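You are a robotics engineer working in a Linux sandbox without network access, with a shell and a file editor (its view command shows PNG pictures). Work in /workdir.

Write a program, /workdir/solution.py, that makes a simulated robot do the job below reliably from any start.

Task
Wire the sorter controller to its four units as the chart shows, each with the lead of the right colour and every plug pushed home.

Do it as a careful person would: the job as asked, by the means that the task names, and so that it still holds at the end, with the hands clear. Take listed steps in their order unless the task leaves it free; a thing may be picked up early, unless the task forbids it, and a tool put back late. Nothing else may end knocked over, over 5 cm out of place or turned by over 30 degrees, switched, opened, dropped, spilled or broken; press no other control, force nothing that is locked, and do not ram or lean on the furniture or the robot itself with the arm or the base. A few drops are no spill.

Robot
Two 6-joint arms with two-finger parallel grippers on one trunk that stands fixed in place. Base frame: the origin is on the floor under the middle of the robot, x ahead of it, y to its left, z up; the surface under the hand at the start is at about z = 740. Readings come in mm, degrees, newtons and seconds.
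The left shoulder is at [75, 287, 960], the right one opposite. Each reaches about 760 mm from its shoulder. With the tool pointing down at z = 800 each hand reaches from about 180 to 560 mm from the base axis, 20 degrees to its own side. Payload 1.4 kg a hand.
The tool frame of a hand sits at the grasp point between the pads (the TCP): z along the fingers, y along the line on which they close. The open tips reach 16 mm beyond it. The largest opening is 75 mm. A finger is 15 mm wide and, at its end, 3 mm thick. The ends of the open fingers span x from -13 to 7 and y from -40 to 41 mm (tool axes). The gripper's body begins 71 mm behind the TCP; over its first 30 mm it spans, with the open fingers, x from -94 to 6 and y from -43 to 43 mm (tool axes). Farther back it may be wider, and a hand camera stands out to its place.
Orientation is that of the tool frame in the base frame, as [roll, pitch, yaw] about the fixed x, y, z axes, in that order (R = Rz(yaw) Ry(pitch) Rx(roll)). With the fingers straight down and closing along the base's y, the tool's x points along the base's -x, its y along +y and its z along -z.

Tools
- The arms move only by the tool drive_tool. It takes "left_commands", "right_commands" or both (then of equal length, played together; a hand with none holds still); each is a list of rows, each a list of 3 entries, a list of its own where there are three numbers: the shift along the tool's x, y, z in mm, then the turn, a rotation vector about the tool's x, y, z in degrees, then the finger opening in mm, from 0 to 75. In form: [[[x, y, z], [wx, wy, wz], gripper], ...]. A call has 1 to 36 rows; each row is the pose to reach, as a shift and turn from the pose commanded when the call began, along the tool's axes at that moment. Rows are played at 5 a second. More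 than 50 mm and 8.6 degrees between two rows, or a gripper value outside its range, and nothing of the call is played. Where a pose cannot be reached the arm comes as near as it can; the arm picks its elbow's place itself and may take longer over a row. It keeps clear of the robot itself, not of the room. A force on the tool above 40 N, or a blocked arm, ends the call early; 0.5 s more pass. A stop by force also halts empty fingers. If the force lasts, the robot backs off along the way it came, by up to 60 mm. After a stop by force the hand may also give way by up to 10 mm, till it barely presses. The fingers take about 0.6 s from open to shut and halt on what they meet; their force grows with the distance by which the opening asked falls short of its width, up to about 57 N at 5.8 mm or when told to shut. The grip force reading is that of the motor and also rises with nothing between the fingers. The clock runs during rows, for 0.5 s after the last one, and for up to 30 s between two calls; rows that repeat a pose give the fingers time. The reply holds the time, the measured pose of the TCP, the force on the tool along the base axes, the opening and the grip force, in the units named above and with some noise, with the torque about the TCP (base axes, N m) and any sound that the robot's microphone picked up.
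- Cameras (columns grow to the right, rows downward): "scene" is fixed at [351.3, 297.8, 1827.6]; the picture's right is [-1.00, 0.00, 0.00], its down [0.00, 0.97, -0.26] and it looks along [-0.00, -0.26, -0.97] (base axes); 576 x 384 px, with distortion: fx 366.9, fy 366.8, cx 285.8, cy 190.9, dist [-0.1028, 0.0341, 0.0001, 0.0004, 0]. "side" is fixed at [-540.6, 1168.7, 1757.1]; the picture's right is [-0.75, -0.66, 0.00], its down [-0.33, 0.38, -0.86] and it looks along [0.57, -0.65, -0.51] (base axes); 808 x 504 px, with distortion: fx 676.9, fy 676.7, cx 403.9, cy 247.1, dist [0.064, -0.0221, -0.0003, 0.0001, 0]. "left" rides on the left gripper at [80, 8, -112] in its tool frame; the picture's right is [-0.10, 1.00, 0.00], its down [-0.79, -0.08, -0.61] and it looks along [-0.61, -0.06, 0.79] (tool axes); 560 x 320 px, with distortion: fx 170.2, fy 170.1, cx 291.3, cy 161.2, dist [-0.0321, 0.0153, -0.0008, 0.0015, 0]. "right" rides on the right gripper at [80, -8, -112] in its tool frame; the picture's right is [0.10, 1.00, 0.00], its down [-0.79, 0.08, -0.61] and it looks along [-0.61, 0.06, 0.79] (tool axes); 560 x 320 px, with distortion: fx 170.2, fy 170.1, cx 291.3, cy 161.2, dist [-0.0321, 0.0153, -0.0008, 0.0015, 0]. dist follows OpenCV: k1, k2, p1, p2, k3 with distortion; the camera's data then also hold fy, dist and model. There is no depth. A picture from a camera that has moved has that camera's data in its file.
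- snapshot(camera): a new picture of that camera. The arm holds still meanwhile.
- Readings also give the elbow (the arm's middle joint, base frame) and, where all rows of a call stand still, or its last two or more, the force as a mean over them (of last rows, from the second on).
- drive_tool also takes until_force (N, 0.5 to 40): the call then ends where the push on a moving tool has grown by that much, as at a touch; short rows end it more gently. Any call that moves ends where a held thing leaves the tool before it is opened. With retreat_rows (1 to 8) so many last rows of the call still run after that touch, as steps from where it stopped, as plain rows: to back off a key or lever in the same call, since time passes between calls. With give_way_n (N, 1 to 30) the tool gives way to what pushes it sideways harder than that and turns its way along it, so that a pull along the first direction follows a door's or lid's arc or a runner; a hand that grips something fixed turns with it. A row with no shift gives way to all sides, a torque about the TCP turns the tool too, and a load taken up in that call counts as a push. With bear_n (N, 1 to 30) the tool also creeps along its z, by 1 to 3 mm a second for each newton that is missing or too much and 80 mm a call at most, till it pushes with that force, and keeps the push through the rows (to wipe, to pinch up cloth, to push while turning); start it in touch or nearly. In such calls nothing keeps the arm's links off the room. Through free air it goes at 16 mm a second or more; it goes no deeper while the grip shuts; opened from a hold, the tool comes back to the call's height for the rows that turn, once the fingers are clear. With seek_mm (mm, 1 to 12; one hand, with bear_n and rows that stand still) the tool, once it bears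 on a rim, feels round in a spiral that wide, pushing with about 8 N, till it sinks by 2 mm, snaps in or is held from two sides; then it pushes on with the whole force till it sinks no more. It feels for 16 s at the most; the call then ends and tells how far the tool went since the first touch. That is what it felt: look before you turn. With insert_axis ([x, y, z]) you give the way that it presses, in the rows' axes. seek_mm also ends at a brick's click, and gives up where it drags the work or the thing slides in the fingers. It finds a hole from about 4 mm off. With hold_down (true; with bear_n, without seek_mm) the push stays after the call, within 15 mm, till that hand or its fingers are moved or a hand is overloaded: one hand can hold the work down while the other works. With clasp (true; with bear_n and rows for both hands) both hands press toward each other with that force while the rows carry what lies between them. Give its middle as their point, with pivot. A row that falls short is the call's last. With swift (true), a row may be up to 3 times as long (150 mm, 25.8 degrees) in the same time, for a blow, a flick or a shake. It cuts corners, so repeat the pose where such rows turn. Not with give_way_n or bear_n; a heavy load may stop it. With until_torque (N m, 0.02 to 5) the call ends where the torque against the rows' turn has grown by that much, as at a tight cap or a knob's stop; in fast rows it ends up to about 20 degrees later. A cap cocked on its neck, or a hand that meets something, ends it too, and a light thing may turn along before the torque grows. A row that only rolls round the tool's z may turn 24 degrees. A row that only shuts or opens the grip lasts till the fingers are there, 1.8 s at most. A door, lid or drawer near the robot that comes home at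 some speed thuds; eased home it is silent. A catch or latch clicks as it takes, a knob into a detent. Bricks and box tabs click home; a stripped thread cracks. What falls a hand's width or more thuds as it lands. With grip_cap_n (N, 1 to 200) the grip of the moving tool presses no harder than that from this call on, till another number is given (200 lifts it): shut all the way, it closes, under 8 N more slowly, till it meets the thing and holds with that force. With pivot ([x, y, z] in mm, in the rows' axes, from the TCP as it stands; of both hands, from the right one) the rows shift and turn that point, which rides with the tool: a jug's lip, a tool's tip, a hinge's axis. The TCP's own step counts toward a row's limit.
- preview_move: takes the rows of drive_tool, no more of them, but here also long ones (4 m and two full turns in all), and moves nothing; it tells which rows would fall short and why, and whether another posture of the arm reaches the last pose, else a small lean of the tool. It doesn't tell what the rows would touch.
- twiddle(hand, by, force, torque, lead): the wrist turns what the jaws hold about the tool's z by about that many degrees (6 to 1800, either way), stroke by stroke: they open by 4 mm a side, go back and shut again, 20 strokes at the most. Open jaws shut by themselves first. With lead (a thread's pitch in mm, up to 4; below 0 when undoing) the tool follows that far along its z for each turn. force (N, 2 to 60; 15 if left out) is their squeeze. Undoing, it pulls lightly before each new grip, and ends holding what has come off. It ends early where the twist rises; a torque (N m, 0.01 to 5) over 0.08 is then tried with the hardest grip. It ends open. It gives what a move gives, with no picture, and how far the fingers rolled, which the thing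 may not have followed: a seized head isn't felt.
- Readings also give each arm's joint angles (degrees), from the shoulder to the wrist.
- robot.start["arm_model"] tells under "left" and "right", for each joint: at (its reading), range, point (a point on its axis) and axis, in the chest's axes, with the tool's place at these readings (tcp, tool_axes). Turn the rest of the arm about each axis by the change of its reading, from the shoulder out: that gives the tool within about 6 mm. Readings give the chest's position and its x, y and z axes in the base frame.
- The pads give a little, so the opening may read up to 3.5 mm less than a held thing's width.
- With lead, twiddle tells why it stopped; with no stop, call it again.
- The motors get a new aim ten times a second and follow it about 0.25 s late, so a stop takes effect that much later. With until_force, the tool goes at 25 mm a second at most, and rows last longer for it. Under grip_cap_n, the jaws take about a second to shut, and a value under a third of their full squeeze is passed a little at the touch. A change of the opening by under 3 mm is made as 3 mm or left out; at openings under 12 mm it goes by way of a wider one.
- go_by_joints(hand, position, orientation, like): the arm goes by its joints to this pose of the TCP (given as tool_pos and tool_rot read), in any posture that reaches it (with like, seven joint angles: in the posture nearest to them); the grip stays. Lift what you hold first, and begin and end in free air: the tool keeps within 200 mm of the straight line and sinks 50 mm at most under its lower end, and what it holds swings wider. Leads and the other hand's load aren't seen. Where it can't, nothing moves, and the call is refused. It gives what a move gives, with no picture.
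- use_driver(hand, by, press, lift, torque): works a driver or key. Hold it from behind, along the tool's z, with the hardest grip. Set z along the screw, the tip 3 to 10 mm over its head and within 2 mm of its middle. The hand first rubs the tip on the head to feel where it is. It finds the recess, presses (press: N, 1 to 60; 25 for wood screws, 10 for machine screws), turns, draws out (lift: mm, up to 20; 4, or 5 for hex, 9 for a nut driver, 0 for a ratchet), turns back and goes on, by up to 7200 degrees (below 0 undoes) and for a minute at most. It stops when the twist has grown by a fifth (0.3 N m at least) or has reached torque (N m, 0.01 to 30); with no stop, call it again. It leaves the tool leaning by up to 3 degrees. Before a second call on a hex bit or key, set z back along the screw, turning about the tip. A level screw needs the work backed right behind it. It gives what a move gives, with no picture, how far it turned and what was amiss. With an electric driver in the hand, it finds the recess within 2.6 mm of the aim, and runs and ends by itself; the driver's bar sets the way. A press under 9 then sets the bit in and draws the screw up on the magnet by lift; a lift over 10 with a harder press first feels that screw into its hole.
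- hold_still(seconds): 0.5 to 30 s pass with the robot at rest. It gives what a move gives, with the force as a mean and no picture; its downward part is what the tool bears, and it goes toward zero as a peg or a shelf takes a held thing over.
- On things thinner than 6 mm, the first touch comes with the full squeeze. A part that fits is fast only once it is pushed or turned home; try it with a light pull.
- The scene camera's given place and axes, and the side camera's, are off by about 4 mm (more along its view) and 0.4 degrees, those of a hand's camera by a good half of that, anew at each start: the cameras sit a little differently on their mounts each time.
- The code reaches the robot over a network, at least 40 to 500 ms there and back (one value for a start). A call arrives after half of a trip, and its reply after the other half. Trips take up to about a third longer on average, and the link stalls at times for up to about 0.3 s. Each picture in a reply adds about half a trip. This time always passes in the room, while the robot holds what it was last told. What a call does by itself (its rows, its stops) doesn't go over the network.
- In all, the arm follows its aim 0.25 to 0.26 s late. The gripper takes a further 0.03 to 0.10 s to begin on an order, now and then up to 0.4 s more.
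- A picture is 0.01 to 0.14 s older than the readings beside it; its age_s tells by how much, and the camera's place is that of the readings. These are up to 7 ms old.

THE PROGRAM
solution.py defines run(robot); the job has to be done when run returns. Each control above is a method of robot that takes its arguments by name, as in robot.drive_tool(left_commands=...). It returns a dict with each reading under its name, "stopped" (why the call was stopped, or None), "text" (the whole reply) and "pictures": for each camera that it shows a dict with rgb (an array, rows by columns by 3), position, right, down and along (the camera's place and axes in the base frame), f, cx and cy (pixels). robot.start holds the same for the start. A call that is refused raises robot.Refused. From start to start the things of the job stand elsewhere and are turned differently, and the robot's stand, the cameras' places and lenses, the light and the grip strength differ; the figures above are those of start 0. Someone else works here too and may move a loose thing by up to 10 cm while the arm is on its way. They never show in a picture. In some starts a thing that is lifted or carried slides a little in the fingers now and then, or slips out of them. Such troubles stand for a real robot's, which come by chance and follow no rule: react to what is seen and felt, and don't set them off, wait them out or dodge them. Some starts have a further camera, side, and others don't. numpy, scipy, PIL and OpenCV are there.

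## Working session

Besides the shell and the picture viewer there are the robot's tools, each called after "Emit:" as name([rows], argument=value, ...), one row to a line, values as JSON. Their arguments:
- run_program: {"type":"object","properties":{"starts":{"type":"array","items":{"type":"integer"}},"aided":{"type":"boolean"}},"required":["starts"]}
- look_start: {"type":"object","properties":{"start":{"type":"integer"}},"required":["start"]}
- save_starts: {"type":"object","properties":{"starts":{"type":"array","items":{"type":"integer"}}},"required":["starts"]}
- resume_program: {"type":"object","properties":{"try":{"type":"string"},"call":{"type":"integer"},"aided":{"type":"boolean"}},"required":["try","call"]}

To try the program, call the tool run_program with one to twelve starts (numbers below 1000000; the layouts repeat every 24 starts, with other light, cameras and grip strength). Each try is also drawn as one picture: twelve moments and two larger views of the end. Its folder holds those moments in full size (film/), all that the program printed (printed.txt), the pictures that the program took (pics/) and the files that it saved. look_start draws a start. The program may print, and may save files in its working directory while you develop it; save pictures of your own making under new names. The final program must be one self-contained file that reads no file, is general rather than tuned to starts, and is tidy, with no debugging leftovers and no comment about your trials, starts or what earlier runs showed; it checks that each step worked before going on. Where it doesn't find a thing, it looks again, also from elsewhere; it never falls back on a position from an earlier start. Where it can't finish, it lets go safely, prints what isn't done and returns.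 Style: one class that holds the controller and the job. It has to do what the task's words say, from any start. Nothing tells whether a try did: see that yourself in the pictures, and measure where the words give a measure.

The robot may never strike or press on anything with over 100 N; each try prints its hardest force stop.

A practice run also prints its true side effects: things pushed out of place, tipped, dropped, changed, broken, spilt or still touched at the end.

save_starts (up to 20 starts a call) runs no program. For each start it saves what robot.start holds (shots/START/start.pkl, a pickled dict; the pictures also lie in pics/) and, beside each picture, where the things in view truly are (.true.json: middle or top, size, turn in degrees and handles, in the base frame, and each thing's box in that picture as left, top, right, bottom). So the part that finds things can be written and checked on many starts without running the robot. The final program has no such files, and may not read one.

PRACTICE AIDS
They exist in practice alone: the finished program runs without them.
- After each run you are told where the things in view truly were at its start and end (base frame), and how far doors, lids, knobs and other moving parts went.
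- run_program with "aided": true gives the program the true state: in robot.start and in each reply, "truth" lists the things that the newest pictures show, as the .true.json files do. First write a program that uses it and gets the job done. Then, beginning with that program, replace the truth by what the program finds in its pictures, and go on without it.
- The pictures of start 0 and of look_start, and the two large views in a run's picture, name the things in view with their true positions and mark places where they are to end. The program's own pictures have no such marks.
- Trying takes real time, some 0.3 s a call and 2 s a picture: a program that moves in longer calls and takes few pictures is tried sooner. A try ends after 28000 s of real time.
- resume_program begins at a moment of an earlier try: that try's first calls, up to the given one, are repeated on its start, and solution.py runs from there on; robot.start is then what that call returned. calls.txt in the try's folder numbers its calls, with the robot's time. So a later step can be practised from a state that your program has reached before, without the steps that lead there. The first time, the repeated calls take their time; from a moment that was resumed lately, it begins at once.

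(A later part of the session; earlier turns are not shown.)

```bash
cd /workdir && ls && ls src exp && wc -l src/* exp/* && cat mk.py && cat src/00_head.py src/10_geo.py src/20_arm.py src/30_motion.py
```

```text
base.py
cal0.py
cal_arm.py
cal_box.py
cal_plug.py
dev.py
exp
geo.py
kin.py
lay.py
mk.py
montage.py
pics
runs
shots
show.py
solution.py
src
start0
t_bad.py
t_book.py
t_col.py
t_d.py
t_fric.py
t_h.py
t_look.py
t_plug.py
t_reach.py
t_row.py
t_scale.py
t_scan.py
t_stiff.py
t_w.py
v
exp:
common.py
e1.py
e2.py
e3.py
e4.py
job.py
rec.py
survey.py

src:
00_head.py
10_geo.py
20_arm.py
30_motion.py
40_view.py
50_plugs.py
60_plan.py
70_find.py
80_job.py
   71 src/00_head.py
   58 src/10_geo.py
   87 src/20_arm.py
  110 src/30_motion.py
  265 src/40_view.py
  127 src/50_plugs.py
  111 src/60_plan.py
   89 src/70_find.py
  234 src/80_job.py
   17 exp/common.py
   56 exp/e1.py
   32 exp/e2.py
   52 exp/e3.py
   66 exp/e4.py
    6 exp/job.py
   26 exp/rec.py
   11 exp/survey.py
 1418 total
"""build solution.py: no argument = final (debug lines stripped), else with the recorder and exp/ARG.py"""
import sys, dev
s=dev.source()
if len(sys.argv)>1:
    s+=open('exp/rec.py').read()+open(f'exp/{sys.argv[1]}.py').read()
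else:
    s=''.join(l for l in s.splitlines(True) if not l.rstrip().endswith('# dbg'))+open('exp/final.py').read()
compile(s,'solution.py','exec'); open('solution.py','w').write(s); print(len(s.splitlines()),'lines')
"""Wires the sorter controller to its four units as the wiring chart shows.

Units are millimetres and degrees; poses are 4 x 4 matrices. The world is the frame of
the row of boxes: its origin lies on the bench under the middle of the controller's
front, x points into the boxes, y to the left and z up. The arms' readings are several
degrees off, so every hand picture is matched to the row and corrects them.
"""
from types import SimpleNamespace

import cv2
import numpy as np
from scipy.linalg import expm
from scipy.spatial.transform import Rotation


class SorterWiring:
    """The controller of both arms and the wiring job."""

    HANDS = ("left", "right")
    CHART = {"white": ("A", "BELT"), "yellow": ("B", "SENSOR"),
             "blue": ("C", "COUNTER"), "red": ("D", "GATES")}
    BENCH_Z = 740.0

    # Boxes: middle along the row, width, depth, height, colour.
    BOXES = ((290.0, 75.6, 57.6, 73.4, "black"), (185.0, 75.6, 57.6, 73.4, "orange"),
             (0.0, 215.8, 65.5, 77.4, "grey"), (-185.0, 75.6, 57.6, 73.4, "green"),
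             (-290.0, 75.6, 57.6, 73.4, "blue"))
    SOCKETS = {"SENSOR": 290.0, "GATES": 185.0, "A": 75.0, "B": 25.0,
               "C": -25.0, "D": -75.0, "BELT": -185.0, "COUNTER": -290.0}
    SOCKET_Z = 37.8
    HUES = {"red": (2, 13), "orange": (24, 11), "yellow": (47, 14),
            "green": (140, 35), "blue": (220, 22)}

    # A plug's frame lies in the middle of its body's front, with x along its pin.
    BODY = np.array([28.0, 16.0, 14.0])
    PIN = {"white": 10.0, "red": 10.0, "yellow": 13.0, "blue": 13.0}
    ROUND = ("white", "red")

    # Corners of a finger in the tool frame, y counted from its pad.
    FINGER = np.array([(7, 0, 16), (7, 2.5, 16), (-6, 0, 15), (-6, 2.5, 15), (6, 7, -11),
                       (6, 24, -48), (6, 24, -66), (6, 0, -66), (-46, 0, -27),
                       (-46, 8, -27), (-80, 0, -66), (-80, 24, -66)], float)
    FINGERTIP = np.array([7.0, 0.0, 16.0])
    HAND_BLOCKS = (((-94, -43, -101), (6, 43, -71)), ((-60, -45, -200), (35, 45, -101)),
                   ((40, -32, -136), (102, 32, -90)))
    TILT = 38.0
    GRIP = np.array([-21.0, 0.0, -5.5])  # of the fingertips, in a plug's frame
    APPROACH = ((18, 42), (6, 18))  # back and up from there
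    STAND_OFF = (-42, 0, -7)  # of a plug before its socket
    CARRY_HEIGHT = 66.0
    FREE_HEIGHT = 112.0
    # The hand stays out of the bench behind the row and beyond its ends, where other things stand.
    KEEP_OUT = (((95, -380, 0), (400, 380, 400)), ((-150, 505, 0), (400, 900, 40)), ((-150, -900, 0), (400, -505, 70)))
    SEARCH = [(x, y) for x in (-150, 20) for y in (-400, -260, -128, 0, 128, 260, 400)]

    # How far each joint trails its command: with the way it turns, and regardless of it.
    FRICTION = np.array([0.22, 0.65, 0.45, 0.42, 0.38, 0.24])
    STIFFNESS = np.array([80.0, 80, 80, 10, 10, 10])  # N m for each radian
    DROOP = np.array([-0.08, -0.12, -0.05, 0.0, -0.05, -0.06])

    def __init__(self, robot):
        self.robot = robot
        self.reading = robot.start
        self.row = np.eye(4)
        self.arms = {hand: self.new_arm(hand) for hand in self.HANDS}
        self.loose = {colour: [] for colour in self.CHART}
        self.seated = []
        self.failures = dict.fromkeys(self.SOCKETS, 0)
        self.misses = dict.fromkeys(self.SOCKETS, 0)
        self.snapped = False

    # ------------------------------------------------------------------ geometry

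    @staticmethod
    def pose(position=(0, 0, 0), yaw=0.0, pitch=0.0, roll=0.0):
        """A pose from a position and angles; a positive pitch raises the x axis."""
        matrix = np.eye(4)
        matrix[:3, :3] = Rotation.from_euler("xyz", [roll, -pitch, yaw], degrees=True).as_matrix()
        matrix[:3, 3] = position
        return matrix

    @staticmethod
    def angles(pose):
        """Yaw, pitch and roll of a pose."""
        roll, pitch, yaw = Rotation.from_matrix(pose[:3, :3]).as_euler("xyz", degrees=True)
        return np.array([yaw, -pitch, roll])

    @staticmethod
    def apply(pose, points):
        return np.asarray(points, float) @ pose[:3, :3].T + pose[:3, 3]

    @staticmethod
    def screw(twist):
        """The motion of a twist: three turns in radians, then three shifts."""
        a, b, c, x, y, z = twist
        return expm(np.array([[0, -c, b, x], [c, 0, -a, y], [-b, a, 0, z], [0, 0, 0, 0]], float))

    @staticmethod
    def unit(vectors):
        return vectors / (np.linalg.norm(vectors, axis=-1, keepdims=True) + 1e-9)

    @staticmethod
    def grid(*axes):
        return np.stack(np.meshgrid(*axes, indexing="ij"), -1).reshape(-1, len(axes))

    def hand_pose(self, tip, yaw=0.0, tilt=None, roll=0.0):
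        """The tool pose that has the fingertips at a point, leaning forward by the tilt."""
        level = self.pose(tip, yaw, 0, roll)
        lean = self.pose(pitch=self.TILT if tilt is None else tilt)
        return level @ lean @ np.diag([-1.0, 1, -1, 1]) @ self.pose(-self.FINGERTIP)

    def row_solids(self):
        return [(np.array([0, y - width / 2, 0]), np.array([depth, y + width / 2, height]))
                for y, width, depth, height, _ in self.BOXES]

    def body_solid(self):
        return self.BODY * [-1, -0.5, -0.5], self.BODY * [0, 0.5, 0.5]

    @staticmethod
    def behind(solids, eye, points, inset=2.0):
        """Which points are hidden from the eye by any of the solids."""
        sight = eye - points + 1e-9
        hidden = np.zeros(len(points), bool)
        for low, high in solids:
            one, other = (low + inset - points) / sight, (high - inset - points) / sight
            enter, leave = np.minimum(one, other).max(1), np.maximum(one, other).min(1)
            hidden |= (enter < leave) & (leave > 0) & (enter < 1)
        return hidden

    # ------------------------------------------------------------------ arm model

    def new_arm(self, hand):
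        """An arm's geometry and the estimate of how far its readings are off.

        The error's terms are six joint offsets, the sag of two joints, a shift of
        the arm's foot, and a turn and a shift that hold near the last picture only.
        """
        model = self.robot.start["arm_model"][hand]
        chest = np.array(self.robot.start["chest position"], float)
        joints = [i for i, (low, high) in enumerate(model["range"]) if high > low]
        home = np.eye(4)
        home[:3, :3] = Rotation.from_matrix(np.array(model["tool_axes"]).T).as_matrix()
        home[:3, 3] = chest + model["tcp"]
        spread = np.r_[np.radians([1.0, 2, 2, 3, 3, 3, 1.5, 1]), 10, 10, 3, np.zeros(6)]
        return SimpleNamespace(
            joints=joints, home=home, at=np.array(model["at"])[joints],
            limits=np.array(model["range"])[joints], points=np.array(model["point"])[joints] + chest,
            axes=self.unit(np.array(model["axis"])[joints]), error=np.zeros(17),
            doubt=np.diag(spread ** 2), last_seen=np.zeros(3), parked=False, adrift=False,
            commanded=self.read_pose(hand), opening=min(75.0, self.reading[hand + "_width"]))

    def read_pose(self, hand):
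        """The tool's pose in the base frame as the motors read it."""
        roll, pitch, yaw = self.reading[hand + "_tool_rot"]
        return self.pose(self.reading[hand + "_tool_pos"], yaw, -pitch, roll)

    def read_joints(self, hand):
        return np.array(self.reading[hand + "_joint angles"], float)[self.arms[hand].joints]

    def chain(self, hand, joints):
        """Tool pose, joint axes and points on them, in the base frame."""
        arm = self.arms[hand]
        turns = Rotation.from_rotvec(arm.axes * (joints - arm.at)[:, None], degrees=True).as_matrix()
        moved, axes, points = np.eye(4), [], []
        for axis, point, turn in zip(arm.axes, arm.points, turns):
            axes.append(moved[:3, :3] @ axis)
            points.append(self.apply(moved, point))
            step = np.eye(4)
            step[:3, :3], step[:3, 3] = turn, point - turn @ point
            moved = moved @ step
        return moved @ arm.home, np.array(axes), np.array(points)

    def solve_joints(self, hand, target, joints=(0.0, 30, 110, 0, 90, 0)):
        """Joint angles for a base-frame tool pose, and by how much they miss it."""
        limits = self.arms[hand].limits
        joints = np.array(joints)
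        for _ in range(25):
            tool, axes, points = self.chain(hand, joints)
            turn = Rotation.from_matrix(target[:3, :3] @ tool[:3, :3].T).as_rotvec()
            miss = np.r_[200 * turn, target[:3, 3] - tool[:3, 3]]
            if np.linalg.norm(miss) < 0.02:
                break
            slope = np.c_[200 * axes, np.cross(axes, tool[:3, 3] - points)].T
            step = np.degrees(np.linalg.solve(slope.T @ slope + 50 * np.eye(6), slope.T @ miss))
            step /= max(1.0, np.abs(step).max() / 25)
            joints = np.clip(joints + step, limits[:, 0], limits[:, 1])
        return joints, np.linalg.norm(miss)

    def error_terms(self, hand, joints):
        """The world twist that each term of the arm's error causes."""
        tool, axes, points = self.chain(hand, joints)
        to_world = np.linalg.inv(self.row)
        axes, points = axes @ to_world[:3, :3].T, self.apply(to_world, points)
        tcp = self.apply(to_world, tool[:3, 3])
        offsets = np.c_[axes, np.cross(points, axes)]
        load = np.sum(np.cross(points[4] - points, [0, 0, -1]) * axes, 1) / 400
        shifts = np.c_[np.zeros((3, 3)), np.eye(3)]
        turns = np.c_[np.eye(3), np.cross(tcp, np.eye(3))]
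        return np.vstack([offsets, (offsets * load[:, None])[1:3], shifts, turns, shifts]).T

    def correction(self, hand, joints):
        """What turns a base-frame pose as read into the true pose in the world."""
        twist = self.error_terms(hand, joints) @ self.arms[hand].error
        return self.screw(twist) @ np.linalg.inv(self.row)

    def tool(self, hand):
        """The true pose of the tool."""
        return self.correction(hand, self.read_joints(hand)) @ self.read_pose(hand)

    def as_read(self, hand, target):
        """The pose that the motors read when the tool truly has the target pose."""
        aim = self.row @ target
        for _ in range(2):
            aim = np.linalg.inv(self.correction(hand, self.solve_joints(hand, aim)[0])) @ target
        return aim

    # ------------------------------------------------------------------ motion

    @staticmethod
    def line(start, end, step):
        """Poses in even steps after the start, up to and with the end."""
        shift = end[:3, 3] - start[:3, 3]
        turn = Rotation.from_matrix(start[:3, :3].T @ end[:3, :3]).as_rotvec(degrees=True)
        count = int(max(1, np.ceil(np.linalg.norm(shift) / step),
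                        np.ceil(np.linalg.norm(turn) / min(8.0, step / 6 + 1.5))))
        poses = np.tile(start, (count, 1, 1))
        shares = np.arange(1, count + 1)[:, None] / count
        poses[:, :3, :3] = start[:3, :3] @ Rotation.from_rotvec(shares * turn, degrees=True).as_matrix()
        poses[:, :3, 3] += shares * shift
        return list(poses)

    def play(self, hand, poses, **options):
        """Drives through base-frame poses; tells whether nothing stopped the arm."""
        arm = self.arms[hand]
        for first in range(0, len(poses), 36):
            part = poses[first:first + 36]
            steps = [np.linalg.inv(arm.commanded) @ pose for pose in part]
            rows = [[step[:3, 3].tolist(), Rotation.from_matrix(step[:3, :3]).as_rotvec(degrees=True).tolist(),
                     float(arm.opening)] for step in steps]
            self.reading = self.robot.drive_tool(**{hand + "_commands": rows}, **options)
            self.snapped |= "snap" in str(self.reading.get("heard"))
            arm.commanded, arm.parked = part[-1], False
            if self.reading.get("heard"): log(self.robot.n, "   heard", self.reading["heard"])  # dbg
            if self.reading["stopped"]:
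                log(self.robot.n, "   STOP", self.reading["stopped"])  # dbg
                arm.commanded, arm.adrift = self.read_pose(hand), True
                return False
        return True

    def resync(self, hand):
        """After a stop the commanded pose is known only roughly; this sets it anew, in free air."""
        arm, pose = self.arms[hand], self.read_pose(hand)
        try:
            self.reading = self.robot.go_by_joints(
                hand=hand, position=list(self.reading[hand + "_tool_pos"]),
                orientation=list(self.reading[hand + "_tool_rot"]), like=list(self.reading[hand + "_joint angles"]))
        except self.robot.Refused:
            pass
        arm.commanded, arm.adrift = pose, False

    def follow(self, hand, path, forces=None, point=(0, 0, 0), **options):
        """Drives along base-frame poses, pushing at a point of the tool with a force for each.

        The joints are soft and have friction, so each is commanded ahead by what it
        trails and by what it gives under the force.
        """
        arm = self.arms[hand]
        joints = self.solve_joints(hand, self.read_pose(hand), self.read_joints(hand))[0]
        slack = self.solve_joints(hand, arm.commanded, joints)[0] - joints - self.DROOP
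        slack = np.clip(slack, -1.3 * self.FRICTION, 1.3 * self.FRICTION)
        commands = [arm.commanded]
        for pose, force in zip(path, np.zeros((len(path), 3)) if forces is None else forces):
            before, joints = joints, self.solve_joints(hand, pose, joints)[0]
            way = np.sign(joints - before)
            wanted = way * np.maximum(way * slack, 0.8 * self.FRICTION)
            slack += (wanted - slack) * np.clip(np.abs(joints - before) / 0.1, 0, 1)
            tool, axes, points = self.chain(hand, joints)
            give = np.degrees(np.cross(axes, self.apply(tool, point) - points) @ force / 1000 / self.STIFFNESS)
            command = self.chain(hand, joints + slack + self.DROOP + give)[0] @ np.linalg.inv(tool) @ pose
            commands += self.line(commands[-1], command, 48.0)
        return self.play(hand, commands[1:], **options)

    def move(self, hand, *targets, step=25.0, **options):
        """Takes the tool through world poses along straight lines."""
        path = [self.read_pose(hand)]
        for target in targets:
            path += self.line(path[-1], self.as_read(hand, target), step)
        return self.follow(hand, path[1:] + path[-1:], **options)

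    def press(self, hand, poses, pushes, point):
        """Goes through world poses near by, pushing toward the boxes with so many newtons in each."""
        to_base = np.linalg.inv(self.correction(hand, self.read_joints(hand)))
        return self.follow(hand, to_base @ np.array(poses), np.outer(pushes, to_base[:3, 0]), point)

    def set_fingers(self, hand, opening, **options):
        arm = self.arms[hand]
        arm.opening = opening
        self.play(hand, [arm.commanded] * 3, **options)
        return self.reading[hand + "_width"]

    def tip(self, hand):
        return self.apply(self.tool(hand), self.FINGERTIP)

    def way_up(self, hand):
        """The poses, if any, that take a low hand back from the boxes and up to where it is free."""
        x, _, z = self.tip(hand)
        if z > self.FREE_HEIGHT - 15:
            return []
        return [self.pose((np.clip(-50 - x, -20, 0), 0, self.FREE_HEIGHT - z)) @ self.tool(hand)]

    def park(self, hand):
        if not self.arms[hand].parked:
            place = (340, 470 if hand == "left" else -470, self.BENCH_Z + 210)
            self.move(hand, *self.way_up(hand), np.linalg.inv(self.row) @ self.hand_pose(place, 0, 20), step=42)
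            self.arms[hand].parked = True

    def travel(self, hand, target, opening):
        """Takes the empty hand to a pose in free air, with the other one out of the way."""
        self.park(self.HANDS[1 - self.HANDS.index(hand)])
        if self.way_up(hand):
            self.move(hand, *self.way_up(hand))
        if self.arms[hand].adrift:
            self.resync(hand)
        self.arms[hand].opening = opening
        return self.move(hand, target, step=40)
```

```bash
cd /workdir && cat src/40_view.py src/50_plugs.py
```

```text
    # ------------------------------------------------------------------ pictures

    def take(self, camera):
        """A new picture; its pose is the camera's in the base frame as given."""
        picture = self.robot.snapshot(camera=camera)["pictures"][camera]
        pose = np.eye(4)
        axes = np.array([picture["right"], picture["down"], picture["along"]], float).T
        pose[:3, :3], pose[:3, 3] = Rotation.from_matrix(axes).as_matrix(), picture["position"]
        rgb = np.asarray(picture["rgb"], np.float32) / 255
        return SimpleNamespace(
            pose=pose, rgb=rgb, tone=cv2.GaussianBlur(np.sqrt(rgb), (0, 0), 0.5),
            focus=np.array([picture["f"], picture.get("fy", picture["f"])]),
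            centre=np.array([picture["cx"], picture["cy"]]),
            dist=np.array(picture.get("dist", np.zeros(5)), float),
            free=np.ones(rgb.shape[:2], np.float32), colours={})

    @staticmethod
    def project(view, points):
        """Pixels of points in the camera's frame; those far out of view go to -1000."""
        depth = np.maximum(points[..., 2], 1e-3)
        x, y = points[..., 0] / depth, points[..., 1] / depth
        k1, k2, p1, p2, k3 = view.dist
        r = np.minimum(x * x + y * y, 1e3)
        scale = 1 + r * (k1 + r * (k2 + r * k3))
        bent = np.stack([x * scale + 2 * p1 * x * y + p2 * (r + 2 * x * x),
                         y * scale + p1 * (r + 2 * y * y) + 2 * p2 * x * y], -1)
        seen = (points[..., 2] > 5) & (r < 2.5 * np.sum((view.centre / view.focus) ** 2))
        return np.where(seen[..., None], bent * view.focus + view.centre, -1000.0)

    def pixels(self, view, points):
        return self.project(view, self.apply(np.linalg.inv(view.pose), points))

    def on_plane(self, view, pixels, height):
        """Where the rays through pixels meet a level plane, and how far away that is."""
        matrix = np.array([[view.focus[0], 0, view.centre[0]], [0, view.focus[1], view.centre[1]], [0, 0, 1]])
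        flat = cv2.undistortPoints(np.float32(pixels).reshape(-1, 1, 2), matrix, view.dist).reshape(-1, 2)
        rays = np.c_[flat, np.ones(len(flat))] @ view.pose[:3, :3].T
        depth = (height - view.pose[2, 3]) / np.minimum(rays[:, 2], -0.02)
        return view.pose[:3, 3] + rays * depth[:, None], depth

    @staticmethod
    def sample(image, pixels, method=cv2.INTER_LINEAR):
        """The image's values at a list or a table of pixels; zero outside."""
        table = np.float32(pixels if pixels.ndim == 3 else pixels[:, None])
        if not table.size:
            return np.zeros(pixels.shape[:-1] + image.shape[2:], np.float32)
        values = cv2.remap(image, table[..., 0], table[..., 1], method)
        return values if pixels.ndim == 3 else values[:, 0]

    @staticmethod
    def paint(image, pixels, value):
        """Fills the convex hull of the pixels."""
        pixels = pixels[pixels[:, 0] > -999]
        if len(pixels) > 2:
            cv2.fillConvexPoly(image, cv2.convexHull(np.int32(np.round(pixels * 8))), value, cv2.LINE_8, 3)

    def paint_solid(self, view, image, solid, value):
        self.paint(image, self.pixels(view, self.grid(*np.linspace(*solid, 5).T)), value)

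    def sort_colours(self, view, bench):
        """Maps of how well each pixel fits each colour, given the bench's pixels."""
        plain = np.median(view.rgb[bench], axis=0)
        balanced = cv2.GaussianBlur(view.rgb / plain, (0, 0), 0.6).astype(np.float32)
        hue, saturation, value = cv2.split(cv2.cvtColor(balanced, cv2.COLOR_RGB2HSV))
        vivid = np.clip((saturation - 0.25) / 0.2, 0, 1) * np.clip((value - 0.08) / 0.1, 0, 1)
        for name, (middle, width) in self.HUES.items():
            view.colours[name] = vivid * np.clip((width - np.abs((hue - middle + 180) % 360 - 180)) / 4, 0, 1)
        view.brightness, view.pale = balanced.mean(2), np.clip((0.25 - saturation) / 0.1, 0, 1)
        view.colours["black"] = (1 - vivid) * np.clip((0.55 - value) / 0.2, 0, 1)
        view.colours["grey"] = (1 - vivid) * np.clip((0.95 - value) / 0.15, 0, 1)

    # ------------------------------------------------------------------ fitting outlines

    def solid_edges(self, solid, radius, eye, spacing):
        """Points, directions and weights along the visible edges of a rounded box."""
        low, high = solid[0] + radius, solid[1] - radius
        found = []
        for axis, one, other in ((0, 1, 2), (1, 0, 2), (2, 0, 1)):
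            count = max(3, int((high[axis] - low[axis]) / spacing))
            share, side_a, side_b = self.grid((np.arange(count) + 1) / (count + 1), (-1, 1), (-1, 1)).T
            along, face_a, face_b = np.eye(3)[axis], np.outer(side_a, np.eye(3)[one]), np.outer(side_b, np.eye(3)[other])
            points = (low + high) / 2 + (high - low) / 2 * (face_a + face_b + np.outer(2 * share - 1, along))
            sight = self.unit(eye - points)
            facing = np.sort([np.sum(sight * face_a, 1), np.sum(sight * face_b, 1)], axis=0)
            rim = self.unit(np.cross(sight, along))
            rim *= np.sign(np.sum(rim * (face_a + face_b), 1))[:, None]
            outline = facing[0] < 0.04
            points += radius * np.where(outline[:, None], rim, self.unit(face_a + face_b))
            shown = (facing[1] > 0.1) & (outline | (facing[0] > 0.15))
            found.append(np.c_[points, np.tile(along, (len(points), 1)), np.where(outline, 1.0, 0.4)][shown])
        return np.vstack(found)

    def row_edges(self, eye, reach):
        solids = self.row_solids()
        edges = np.vstack([self.solid_edges(solid, 3.2, eye, 6.0) for solid in solids])
        if reach < 2.6:
            turn = np.arange(8) * np.pi / 4
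            ring = np.c_[0 * turn, 2.7 * np.cos(turn), 2.7 * np.sin(turn), 0 * turn, -np.sin(turn), np.cos(turn)]
            slot = [(0, y, z, 0, 1, 0) for y in (-3.7, 0, 3.7) for z in (-4, 4)]
            slot += [(0, y, z, 0, 0, 1) for y in (-6.1, 6.1) for z in (-2, 0, 2)]
            for colour, names in self.CHART.items():
                shape = ring if colour in self.ROUND else np.array(slot)
                for name in names:
                    placed = shape + (0, self.SOCKETS[name], self.SOCKET_Z, 0, 0, 0)
                    edges = np.vstack([edges, np.c_[placed, np.ones(len(shape))]])
        return edges[~self.behind(solids, eye, edges[:, :3])]

    def plug_edges(self, eye, reach):
        low, high = self.body_solid()
        return self.solid_edges((low + 0.2, high - 0.2), 1.2, eye, 1.5)

    def find_edges(self, view, pixels, normals, reach):
        """Offset and strength of the best edge along each pixel's normal."""
        offsets = np.arange(-reach - 1, reach + 1.01, 0.25)
        line = pixels[:, None] + offsets[:, None] * normals[:, None]
        aside = normals[:, None, ::-1] * (-1, 1)
        profile = sum(self.sample(view.tone, line + k * aside, cv2.INTER_CUBIC) for k in (-1, 0, 1)) / 3
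        slope, offsets = np.linalg.norm(profile[:, 4:] - profile[:, :-4], axis=2), offsets[3:-3]
        before, middle, after = slope[:, :-2], slope[:, 1:-1], slope[:, 2:]
        merit = np.where((middle >= after) & (middle > before), middle * np.exp(-0.7 * (offsets / reach) ** 2), 0)
        best = np.arange(len(merit)), merit.argmax(1)
        bend = np.minimum(before[best] - 2 * middle[best] + after[best], -1e-9)
        fine = np.clip(0.125 * (before[best] - after[best]) / bend, -0.25, 0.25)
        return offsets[best[1]] + fine, np.where(merit[best] > 0, middle[best], 0)

    def fit(self, view, edges_of, placed, prior, reaches, free=None):
        """Refines a thing's pose in the camera's frame until its edges match the picture.

        The prior is the covariance of a twist in the thing's own frame. The result holds
        that twist, the new pose, the information gained and the share of edges that agree.
        """
        free = view.free if free is None else free
        twist, gained, agree, count = np.zeros(6), np.zeros((6, 6)), 0.0, 0
        stiffness = np.linalg.inv(prior)
        for reach in reaches:
            pose = placed @ self.screw(twist)
            edges = edges_of(np.linalg.inv(pose)[:3, 3], reach)
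            pixels = self.project(view, self.apply(pose, edges[:, :3]))
            shown = self.sample(free, pixels) > 0.99
            edges, pixels, count = edges[shown], pixels[shown], int(shown.sum())
            if count < 6:
                break
            points = edges[:, :3]
            along = self.unit(self.project(view, self.apply(pose, points + 0.1 * edges[:, 3:6])) - pixels)
            normals = along[:, ::-1] * (-1, 1)
            offsets, strength = self.find_edges(view, pixels, normals, reach)
            weights = edges[:, 6] * np.clip((strength - 0.015) / 0.06, 0, 1)
            motions = [1e-4 * np.cross(axis, points) for axis in np.eye(3)] + list(1e-4 * np.eye(3))
            slope = np.stack([np.sum((self.project(view, self.apply(pose, points + motion)) - pixels) * normals, 1)
                              for motion in motions], 1) / 1e-4
            step = np.zeros(6)
            for _ in range(8):
                trust = weights / (1 + ((slope @ step - offsets) / (reach / 4)) ** 2) / (reach / 2) ** 2
                gained = slope.T @ (slope * trust[:, None])
                step = np.linalg.solve(gained + stiffness, slope.T @ (trust * offsets) - stiffness @ twist)
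            twist = twist + step
            close = (np.abs(slope @ step - offsets) < 0.7) & (strength > 0.025)
            agree = np.sum(close * edges[:, 6]) / np.sum(edges[:, 6])
        return SimpleNamespace(twist=twist, pose=placed @ self.screw(twist), gained=gained, agree=agree, count=count)

    # ------------------------------------------------------------------ finding the row

    def row_scores(self, view, candidates):
        """How well the boxes' colours are met for each camera pose among the candidates."""
        eye, solids = np.mean([pose[:3, 3] for pose in candidates], axis=0), self.row_solids()
        inverse = np.linalg.inv(np.array(candidates))
        scores = np.zeros(len(candidates))
        for (low, high), box in zip(solids, self.BOXES):
            share = self.grid(*[np.linspace(0, 1, 4)] * 3)
            points = low + (high - low) * share[np.any((share == 0) | (share == 1), axis=1)]
            points = points[~self.behind(solids, eye, points)]
            pixels = self.project(view, points @ inverse[:, :3, :3].transpose(0, 2, 1) + inverse[:, None, :3, 3])
            match = np.where(view.free > 0, view.colours[box[4]], 0.4).astype(np.float32)
            weight = 1.0 if box[4] in self.HUES else 0.4
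            if len(points):
                scores += weight * self.sample(cv2.GaussianBlur(match, (0, 0), 1.0), pixels).mean(1)
        return scores

    def find_row(self, camera):
        """Places the row of boxes in the base frame from a fixed camera's picture."""
        view = self.take(camera)
        bench = np.zeros(view.free.shape, np.uint8)
        self.paint_solid(view, bench, (np.array([380, -450, self.BENCH_Z]), np.array([650, 450, self.BENCH_Z])), 1)
        self.sort_colours(view, bench > 0)
        best = np.array([500.0, 0, 0])
        for span, step in (((160, 240, 12), (10, 10, 4)), ((12, 12, 3), (3, 3, 1))):
            options = best + self.grid(*[np.arange(-a, a + 0.1, b) for a, b in zip(span, step)])
            scores = self.row_scores(view, [np.linalg.inv(self.pose((x, y, self.BENCH_Z), yaw)) @ view.pose
                                            for x, y, yaw in options])
            best = options[scores.argmax()]
        row = self.pose((best[0], best[1], self.BENCH_Z), best[2])
        prior = np.diag([1e-4, 1e-4, 0.02, 6, 6, 0.01]) ** 2
        found = self.fit(view, self.row_edges, np.linalg.inv(view.pose) @ row, prior, (3, 3, 3))
        return view.pose @ found.pose, scores.max()

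    def hand_view(self, hand):
        """A hand camera's picture with its place on the tool and the gripper masked out."""
        view = self.take(hand)
        view.on_tool = np.linalg.inv(self.read_pose(hand)) @ view.pose
        view.pose = self.tool(hand) @ view.on_tool
        to_camera = np.linalg.inv(view.on_tool)
        half = self.reading[hand + "_width"] / 2
        parts = [(self.FINGER + (0, half, 0)) * (1, side, 1) for side in (1, -1)]
        parts.append(self.grid((-90, 10), (-50, 50), (-130, -100, -58)))
        for part in parts:
            self.paint(view.free, self.project(view, self.apply(to_camera, part)), 0.0)
        view.unblocked = view.free.copy()
        view.free = cv2.erode(view.free, np.ones((7, 7)), borderValue=0.0)
        return view

    def bench_mask(self, view):
        bench = np.zeros(view.free.shape, np.uint8)
        for y in range(-600, 600, 50):
            self.paint_solid(view, bench, (np.array([-200, y, 0]), np.array([90, y + 50, 0])), 1)
        for solid in self.row_solids():
            self.paint_solid(view, bench, solid, 0)
        return (bench > 0) & (view.free > 0)

    def look(self, hand):
        """A hand picture, matched to the row; the match also corrects the arm's readings."""
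        arm, view = self.arms[hand], self.hand_view(hand)
        self.sort_colours(view, self.bench_mask(view))
        tcp = self.tool(hand)[:3, 3]
        kept = np.exp(-np.linalg.norm(tcp - arm.last_seen) / 100 - 0.05)
        fading = np.r_[np.ones(11), np.full(6, kept)]
        fresh = np.r_[np.zeros(11), np.radians([0.35] * 3), [1.0] * 3] ** 2 * (1 - kept ** 2)
        arm.error, arm.last_seen = arm.error * fading, tcp
        arm.doubt = arm.doubt * np.outer(fading, fading) + np.diag(fresh)
        terms = self.error_terms(hand, self.read_joints(hand))
        prior = terms @ arm.doubt @ terms.T
        guess = self.tool(hand) @ view.on_tool
        found = self.fit(view, self.row_edges, np.linalg.inv(guess), prior, (6, 4, 3, 2, 1.5))
        if found.agree < 0.76 and found.count > 60:
            found = self.search_row(view, guess, tcp, prior, found)
        view.placed = found.agree > 0.66 and found.count > 40
        if view.placed:
            gain = arm.doubt @ terms.T @ np.linalg.inv(prior)
            left = np.linalg.inv(np.linalg.inv(prior) + found.gained)
            arm.doubt = arm.doubt - gain @ (prior - left) @ gain.T
            for _ in range(3):
                gap = np.linalg.inv(self.tool(hand) @ view.on_tool @ found.pose)
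                arm.error = arm.error + gain @ np.r_[Rotation.from_matrix(gap[:3, :3]).as_rotvec(), gap[:3, 3]]
        view.pose, view.match = self.tool(hand) @ view.on_tool, found
        self.mark_white(view)
        self.robot.note("look", (view.pose, self.tool(hand), found.agree, view.placed, list(self.seated)))  # dbg
        return view

    def search_row(self, view, guess, tcp, prior, best):
        """Looks for a better match of the row by trying turns of the hand about its wrist."""
        wrist = (guess[:3, 3] + tcp) / 2 + (0, 0, 60)
        turns = self.grid(*[np.arange(-8, 8.1, 1.0)] * 3)
        turns = Rotation.from_rotvec(turns, degrees=True).as_matrix()
        candidates = np.tile(guess, (len(turns), 1, 1))
        candidates[:, :3] = turns @ (self.pose(-wrist) @ guess)[:3]
        candidates[:, :3, 3] += wrist
        swing = np.c_[np.eye(3), np.cross(wrist, np.eye(3))].T
        loose = prior + swing @ swing.T * 0.03 ** 2 + np.diag([0, 0, 0, 5, 5, 5]) ** 2
        for index in np.argsort(-self.row_scores(view, candidates))[:24:2]:
            found = self.fit(view, self.row_edges, np.linalg.inv(candidates[index]), loose, (8, 6, 4, 3, 2, 1.5))
            if found.agree > best.agree + 0.04:
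                best = found
            if best.agree > 0.86:
                break
        return best

    # ------------------------------------------------------------------ finding plugs

    def mark_white(self, view):
        """Adds the map of white: what is pale and brighter than the bench around it."""
        view.boxes = np.zeros(view.free.shape, np.uint8)
        for number, solid in enumerate(self.row_solids(), 1):
            self.paint_solid(view, view.boxes, solid, number)
        view.boxes = cv2.dilate(view.boxes, np.ones((3, 3)))
        plain = view.free * (view.boxes == 0) * (view.pale > 0.5) * (view.brightness > 0.5)
        corner, cell, size = np.array([-330.0, -690.0]), 3.0, (150, 460)
        cells = corner + cell * self.grid(*map(np.arange, size))
        cells = self.pixels(view, np.c_[cells, np.full(len(cells), 7.0)]).reshape(*size, 2)
        shade, known = self.sample(view.brightness, cells), self.sample(np.float32(plain), cells) > 0.99
        spread = [cv2.GaussianBlur(np.float32(layer), (0, 0), 8) + 1e-4 for layer in (shade * known, known)]
        shade = np.uint8(np.clip(np.where(known, shade, spread[0] / spread[1]) * 130, 0, 255))
        shade = np.float32(cv2.medianBlur(shade, 21)) / 130
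        rows, columns = np.indices(view.free.shape)
        places, view.depth = self.on_plane(view, np.stack([columns, rows], -1), 7.0)
        view.places, view.depth = places.reshape(*rows.shape, 3), view.depth.reshape(rows.shape)
        ground = self.sample(shade, np.clip((view.places[..., :2] - corner) / cell, 0, np.subtract(size, 1))[..., ::-1])
        view.colours["white"] = np.float32(view.pale * np.clip((view.brightness / ground - 1.05) / 0.1, 0, 1))

    def evidence(self, view, colour, place):
        """1 where the picture shows a plug's colour, -1 where not, 0 where it cannot tell."""
        match = view.colours[colour]
        signs = (2 * match - 1) * view.unblocked
        same = [number for number, box in enumerate(self.BOXES, 1) if box[4] == colour]
        signs[np.isin(view.boxes, same)] = 0
        if place[0] > 0:
            signs[(view.boxes > 0) & (match < 0.5)] = 0
        return np.float32(signs)

    def plug_template(self, view, colour, pose):
        """Weights for the evidence around a plug in that pose, and their upper left pixel."""
        def outline(points):
            return self.pixels(view, self.apply(pose, points))

        def taper(*rings):
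            return outline([(x, r * np.cos(a), r * np.sin(a)) for x, r in rings for a in np.arange(8) * np.pi / 4])

        low, high = self.body_solid()
        body = self.grid(*zip(low, high))
        around = outline(self.grid(*zip(low - (12, 4, 3), high + (7, 4, 3))))
        if around.min() < -999:
            return None, None
        corner = np.floor(around.min(0)) - 2
        layers = np.zeros(np.int32(around.max(0) - corner + 4)[::-1], np.uint8)
        parts = [(around, 1), (taper((-28, 4.5), (-48, 5.5)), 0), (taper((-28, 4.2), (-42, 2.8)), 2)]
        if colour == "white":
            parts += [(outline(body), 0), (outline(body[body[:, 2] > 0]), 2)]
        else:
            parts += [(outline(body), 2)]
        for pixels, layer in parts:
            self.paint(layers, pixels - corner, layer)
        inside, outside = layers == 2, layers == 1
        return np.float32(inside / max(1, inside.sum()) - outside / max(1, outside.sum())), corner

    def match_plug(self, view, signs, colour, middle, yaw, pitch):
        """Score and pose of the best place near the middle for a plug with these angles."""
        lean = np.radians(pitch)
        height = 14 * abs(np.sin(lean)) + 7 * np.cos(lean)
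        centre = self.on_plane(view, self.pixels(view, middle[None]), height)[0][0]
        pose = self.pose(centre, yaw, pitch) @ self.pose((14, 0, 0))
        template, corner = self.plug_template(view, colour, pose)
        if template is None or template.size > 90000:
            return -2.0, pose
        play = int(2 + 8 * view.focus[0] / np.linalg.norm(centre - view.pose[:3, 3]))
        window = np.indices(np.array(template.shape) + 2 * play)[::-1].transpose(1, 2, 0) + corner - play
        scores = cv2.matchTemplate(self.sample(signs, window, cv2.INTER_NEAREST), template, cv2.TM_CCORR)
        _, score, _, shift = cv2.minMaxLoc(scores)
        pose[:3, 3] += self.on_plane(view, self.pixels(view, centre[None]) + shift - play, height)[0][0] - centre
        return score, pose

    def find_plugs(self, view, colour, near=None, within=60.0):
        """The plugs of a colour that lie on the bench in a picture, the likeliest first."""
        mask = (view.colours[colour] > 0.5) & (view.unblocked > 0)
        if colour in ("white", "blue"):
            mask &= view.boxes == 0
        mask = np.uint8(mask)
        for socket in set(self.CHART[colour]) & set(self.seated):
            low, high = self.apply(self.socket_pose(socket), [(-46, -11, -10), (0, 11, 10)])
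            self.paint_solid(view, mask, (low, high), 0)
        thickness = cv2.distanceTransform(mask, cv2.DIST_L2, 5) * view.depth / view.focus[0]
        x, y = view.places[..., 0], view.places[..., 1]
        bulky = cv2.distanceTransform(np.uint8(thickness < 14), cv2.DIST_L2, 5) * view.depth / view.focus[0] < 30
        thickness[(x < -270) | (x > 125) | (np.abs(y) > 505) | (view.depth > 480) | bulky] = 0
        if near is not None:
            thickness[np.hypot(x - near[0], y - near[1]) > within] = 0
        plugs = []
        while thickness.max() > (3.0 if colour == "white" else 4.2) and len(plugs) < 10:
            middle = view.places[np.unravel_index(thickness.argmax(), thickness.shape)]
            thickness[np.hypot(x - middle[0], y - middle[1]) < 16] = 0
            plugs.append(self.measure_plug(view, colour, middle))
        found = []
        for plug in sorted(plugs, key=lambda plug: -plug.score):
            if plug.score > 1.25 and all(self.apart(plug, other) > 24 for other in found):
                found.append(plug)
        return found

    def tail(self, view, colour, pose):
        """How much more of a lead shows behind a plug in that pose than before it."""
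        back, aside = self.grid(np.arange(18, 62, 3.0), np.linspace(-1, 1, 21)).T
        eye, shares = self.apply(np.linalg.inv(pose), view.pose[:3, 3]), []
        for way in (-1, 1):
            points = np.c_[way * back - 14, aside * (2 + 0.012 * (back - 18) ** 2), 0.08 * (18 - back)]
            open_to_view = ~self.behind([self.body_solid()], eye, points, -3.0)
            seen = self.sample(view.colours[colour], self.pixels(view, self.apply(pose, points))) * open_to_view
            shares.append(seen.reshape(-1, 21).max(1).sum() / max(4, open_to_view[10::21].sum()))
        return min(shares[0], 1.0) - min(shares[1], 1.0)

    def measure_plug(self, view, colour, middle):
        """Fits a plug lying on the bench to a patch of its colour."""
        signs = self.evidence(view, colour, middle)
        matches = [self.match_plug(view, signs, colour, middle, yaw, 0) for yaw in range(-180, 180, 15)]
        score, pose = max(matches, key=lambda match: match[0] + 0.4 * self.tail(view, colour, match[1])
                          + 0.08 * match[1][0, 0])
        for turns, pitches in (((-8, -4, 0, 4, 8), (0,)), ((-4, 0, 4), (0, 10, 20))):
            if score > 0.7:
                middle, yaw = self.apply(pose, (-14, 0, 0)), self.angles(pose)[0]
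                matches = [(*self.match_plug(view, signs, colour, middle, yaw + turn, pitch), pitch)
                           for turn in turns for pitch in pitches]
                score, pose, _ = max(matches, key=lambda match: match[0] - 0.004 * match[2])
        return SimpleNamespace(colour=colour, pose=pose, score=score + 0.3 * self.tail(view, colour, pose), view=view)

    def apart(self, plug, other):
        return np.linalg.norm(self.apply(plug.pose, (-14, 0, 0)) - self.apply(other.pose, (-14, 0, 0)))
```

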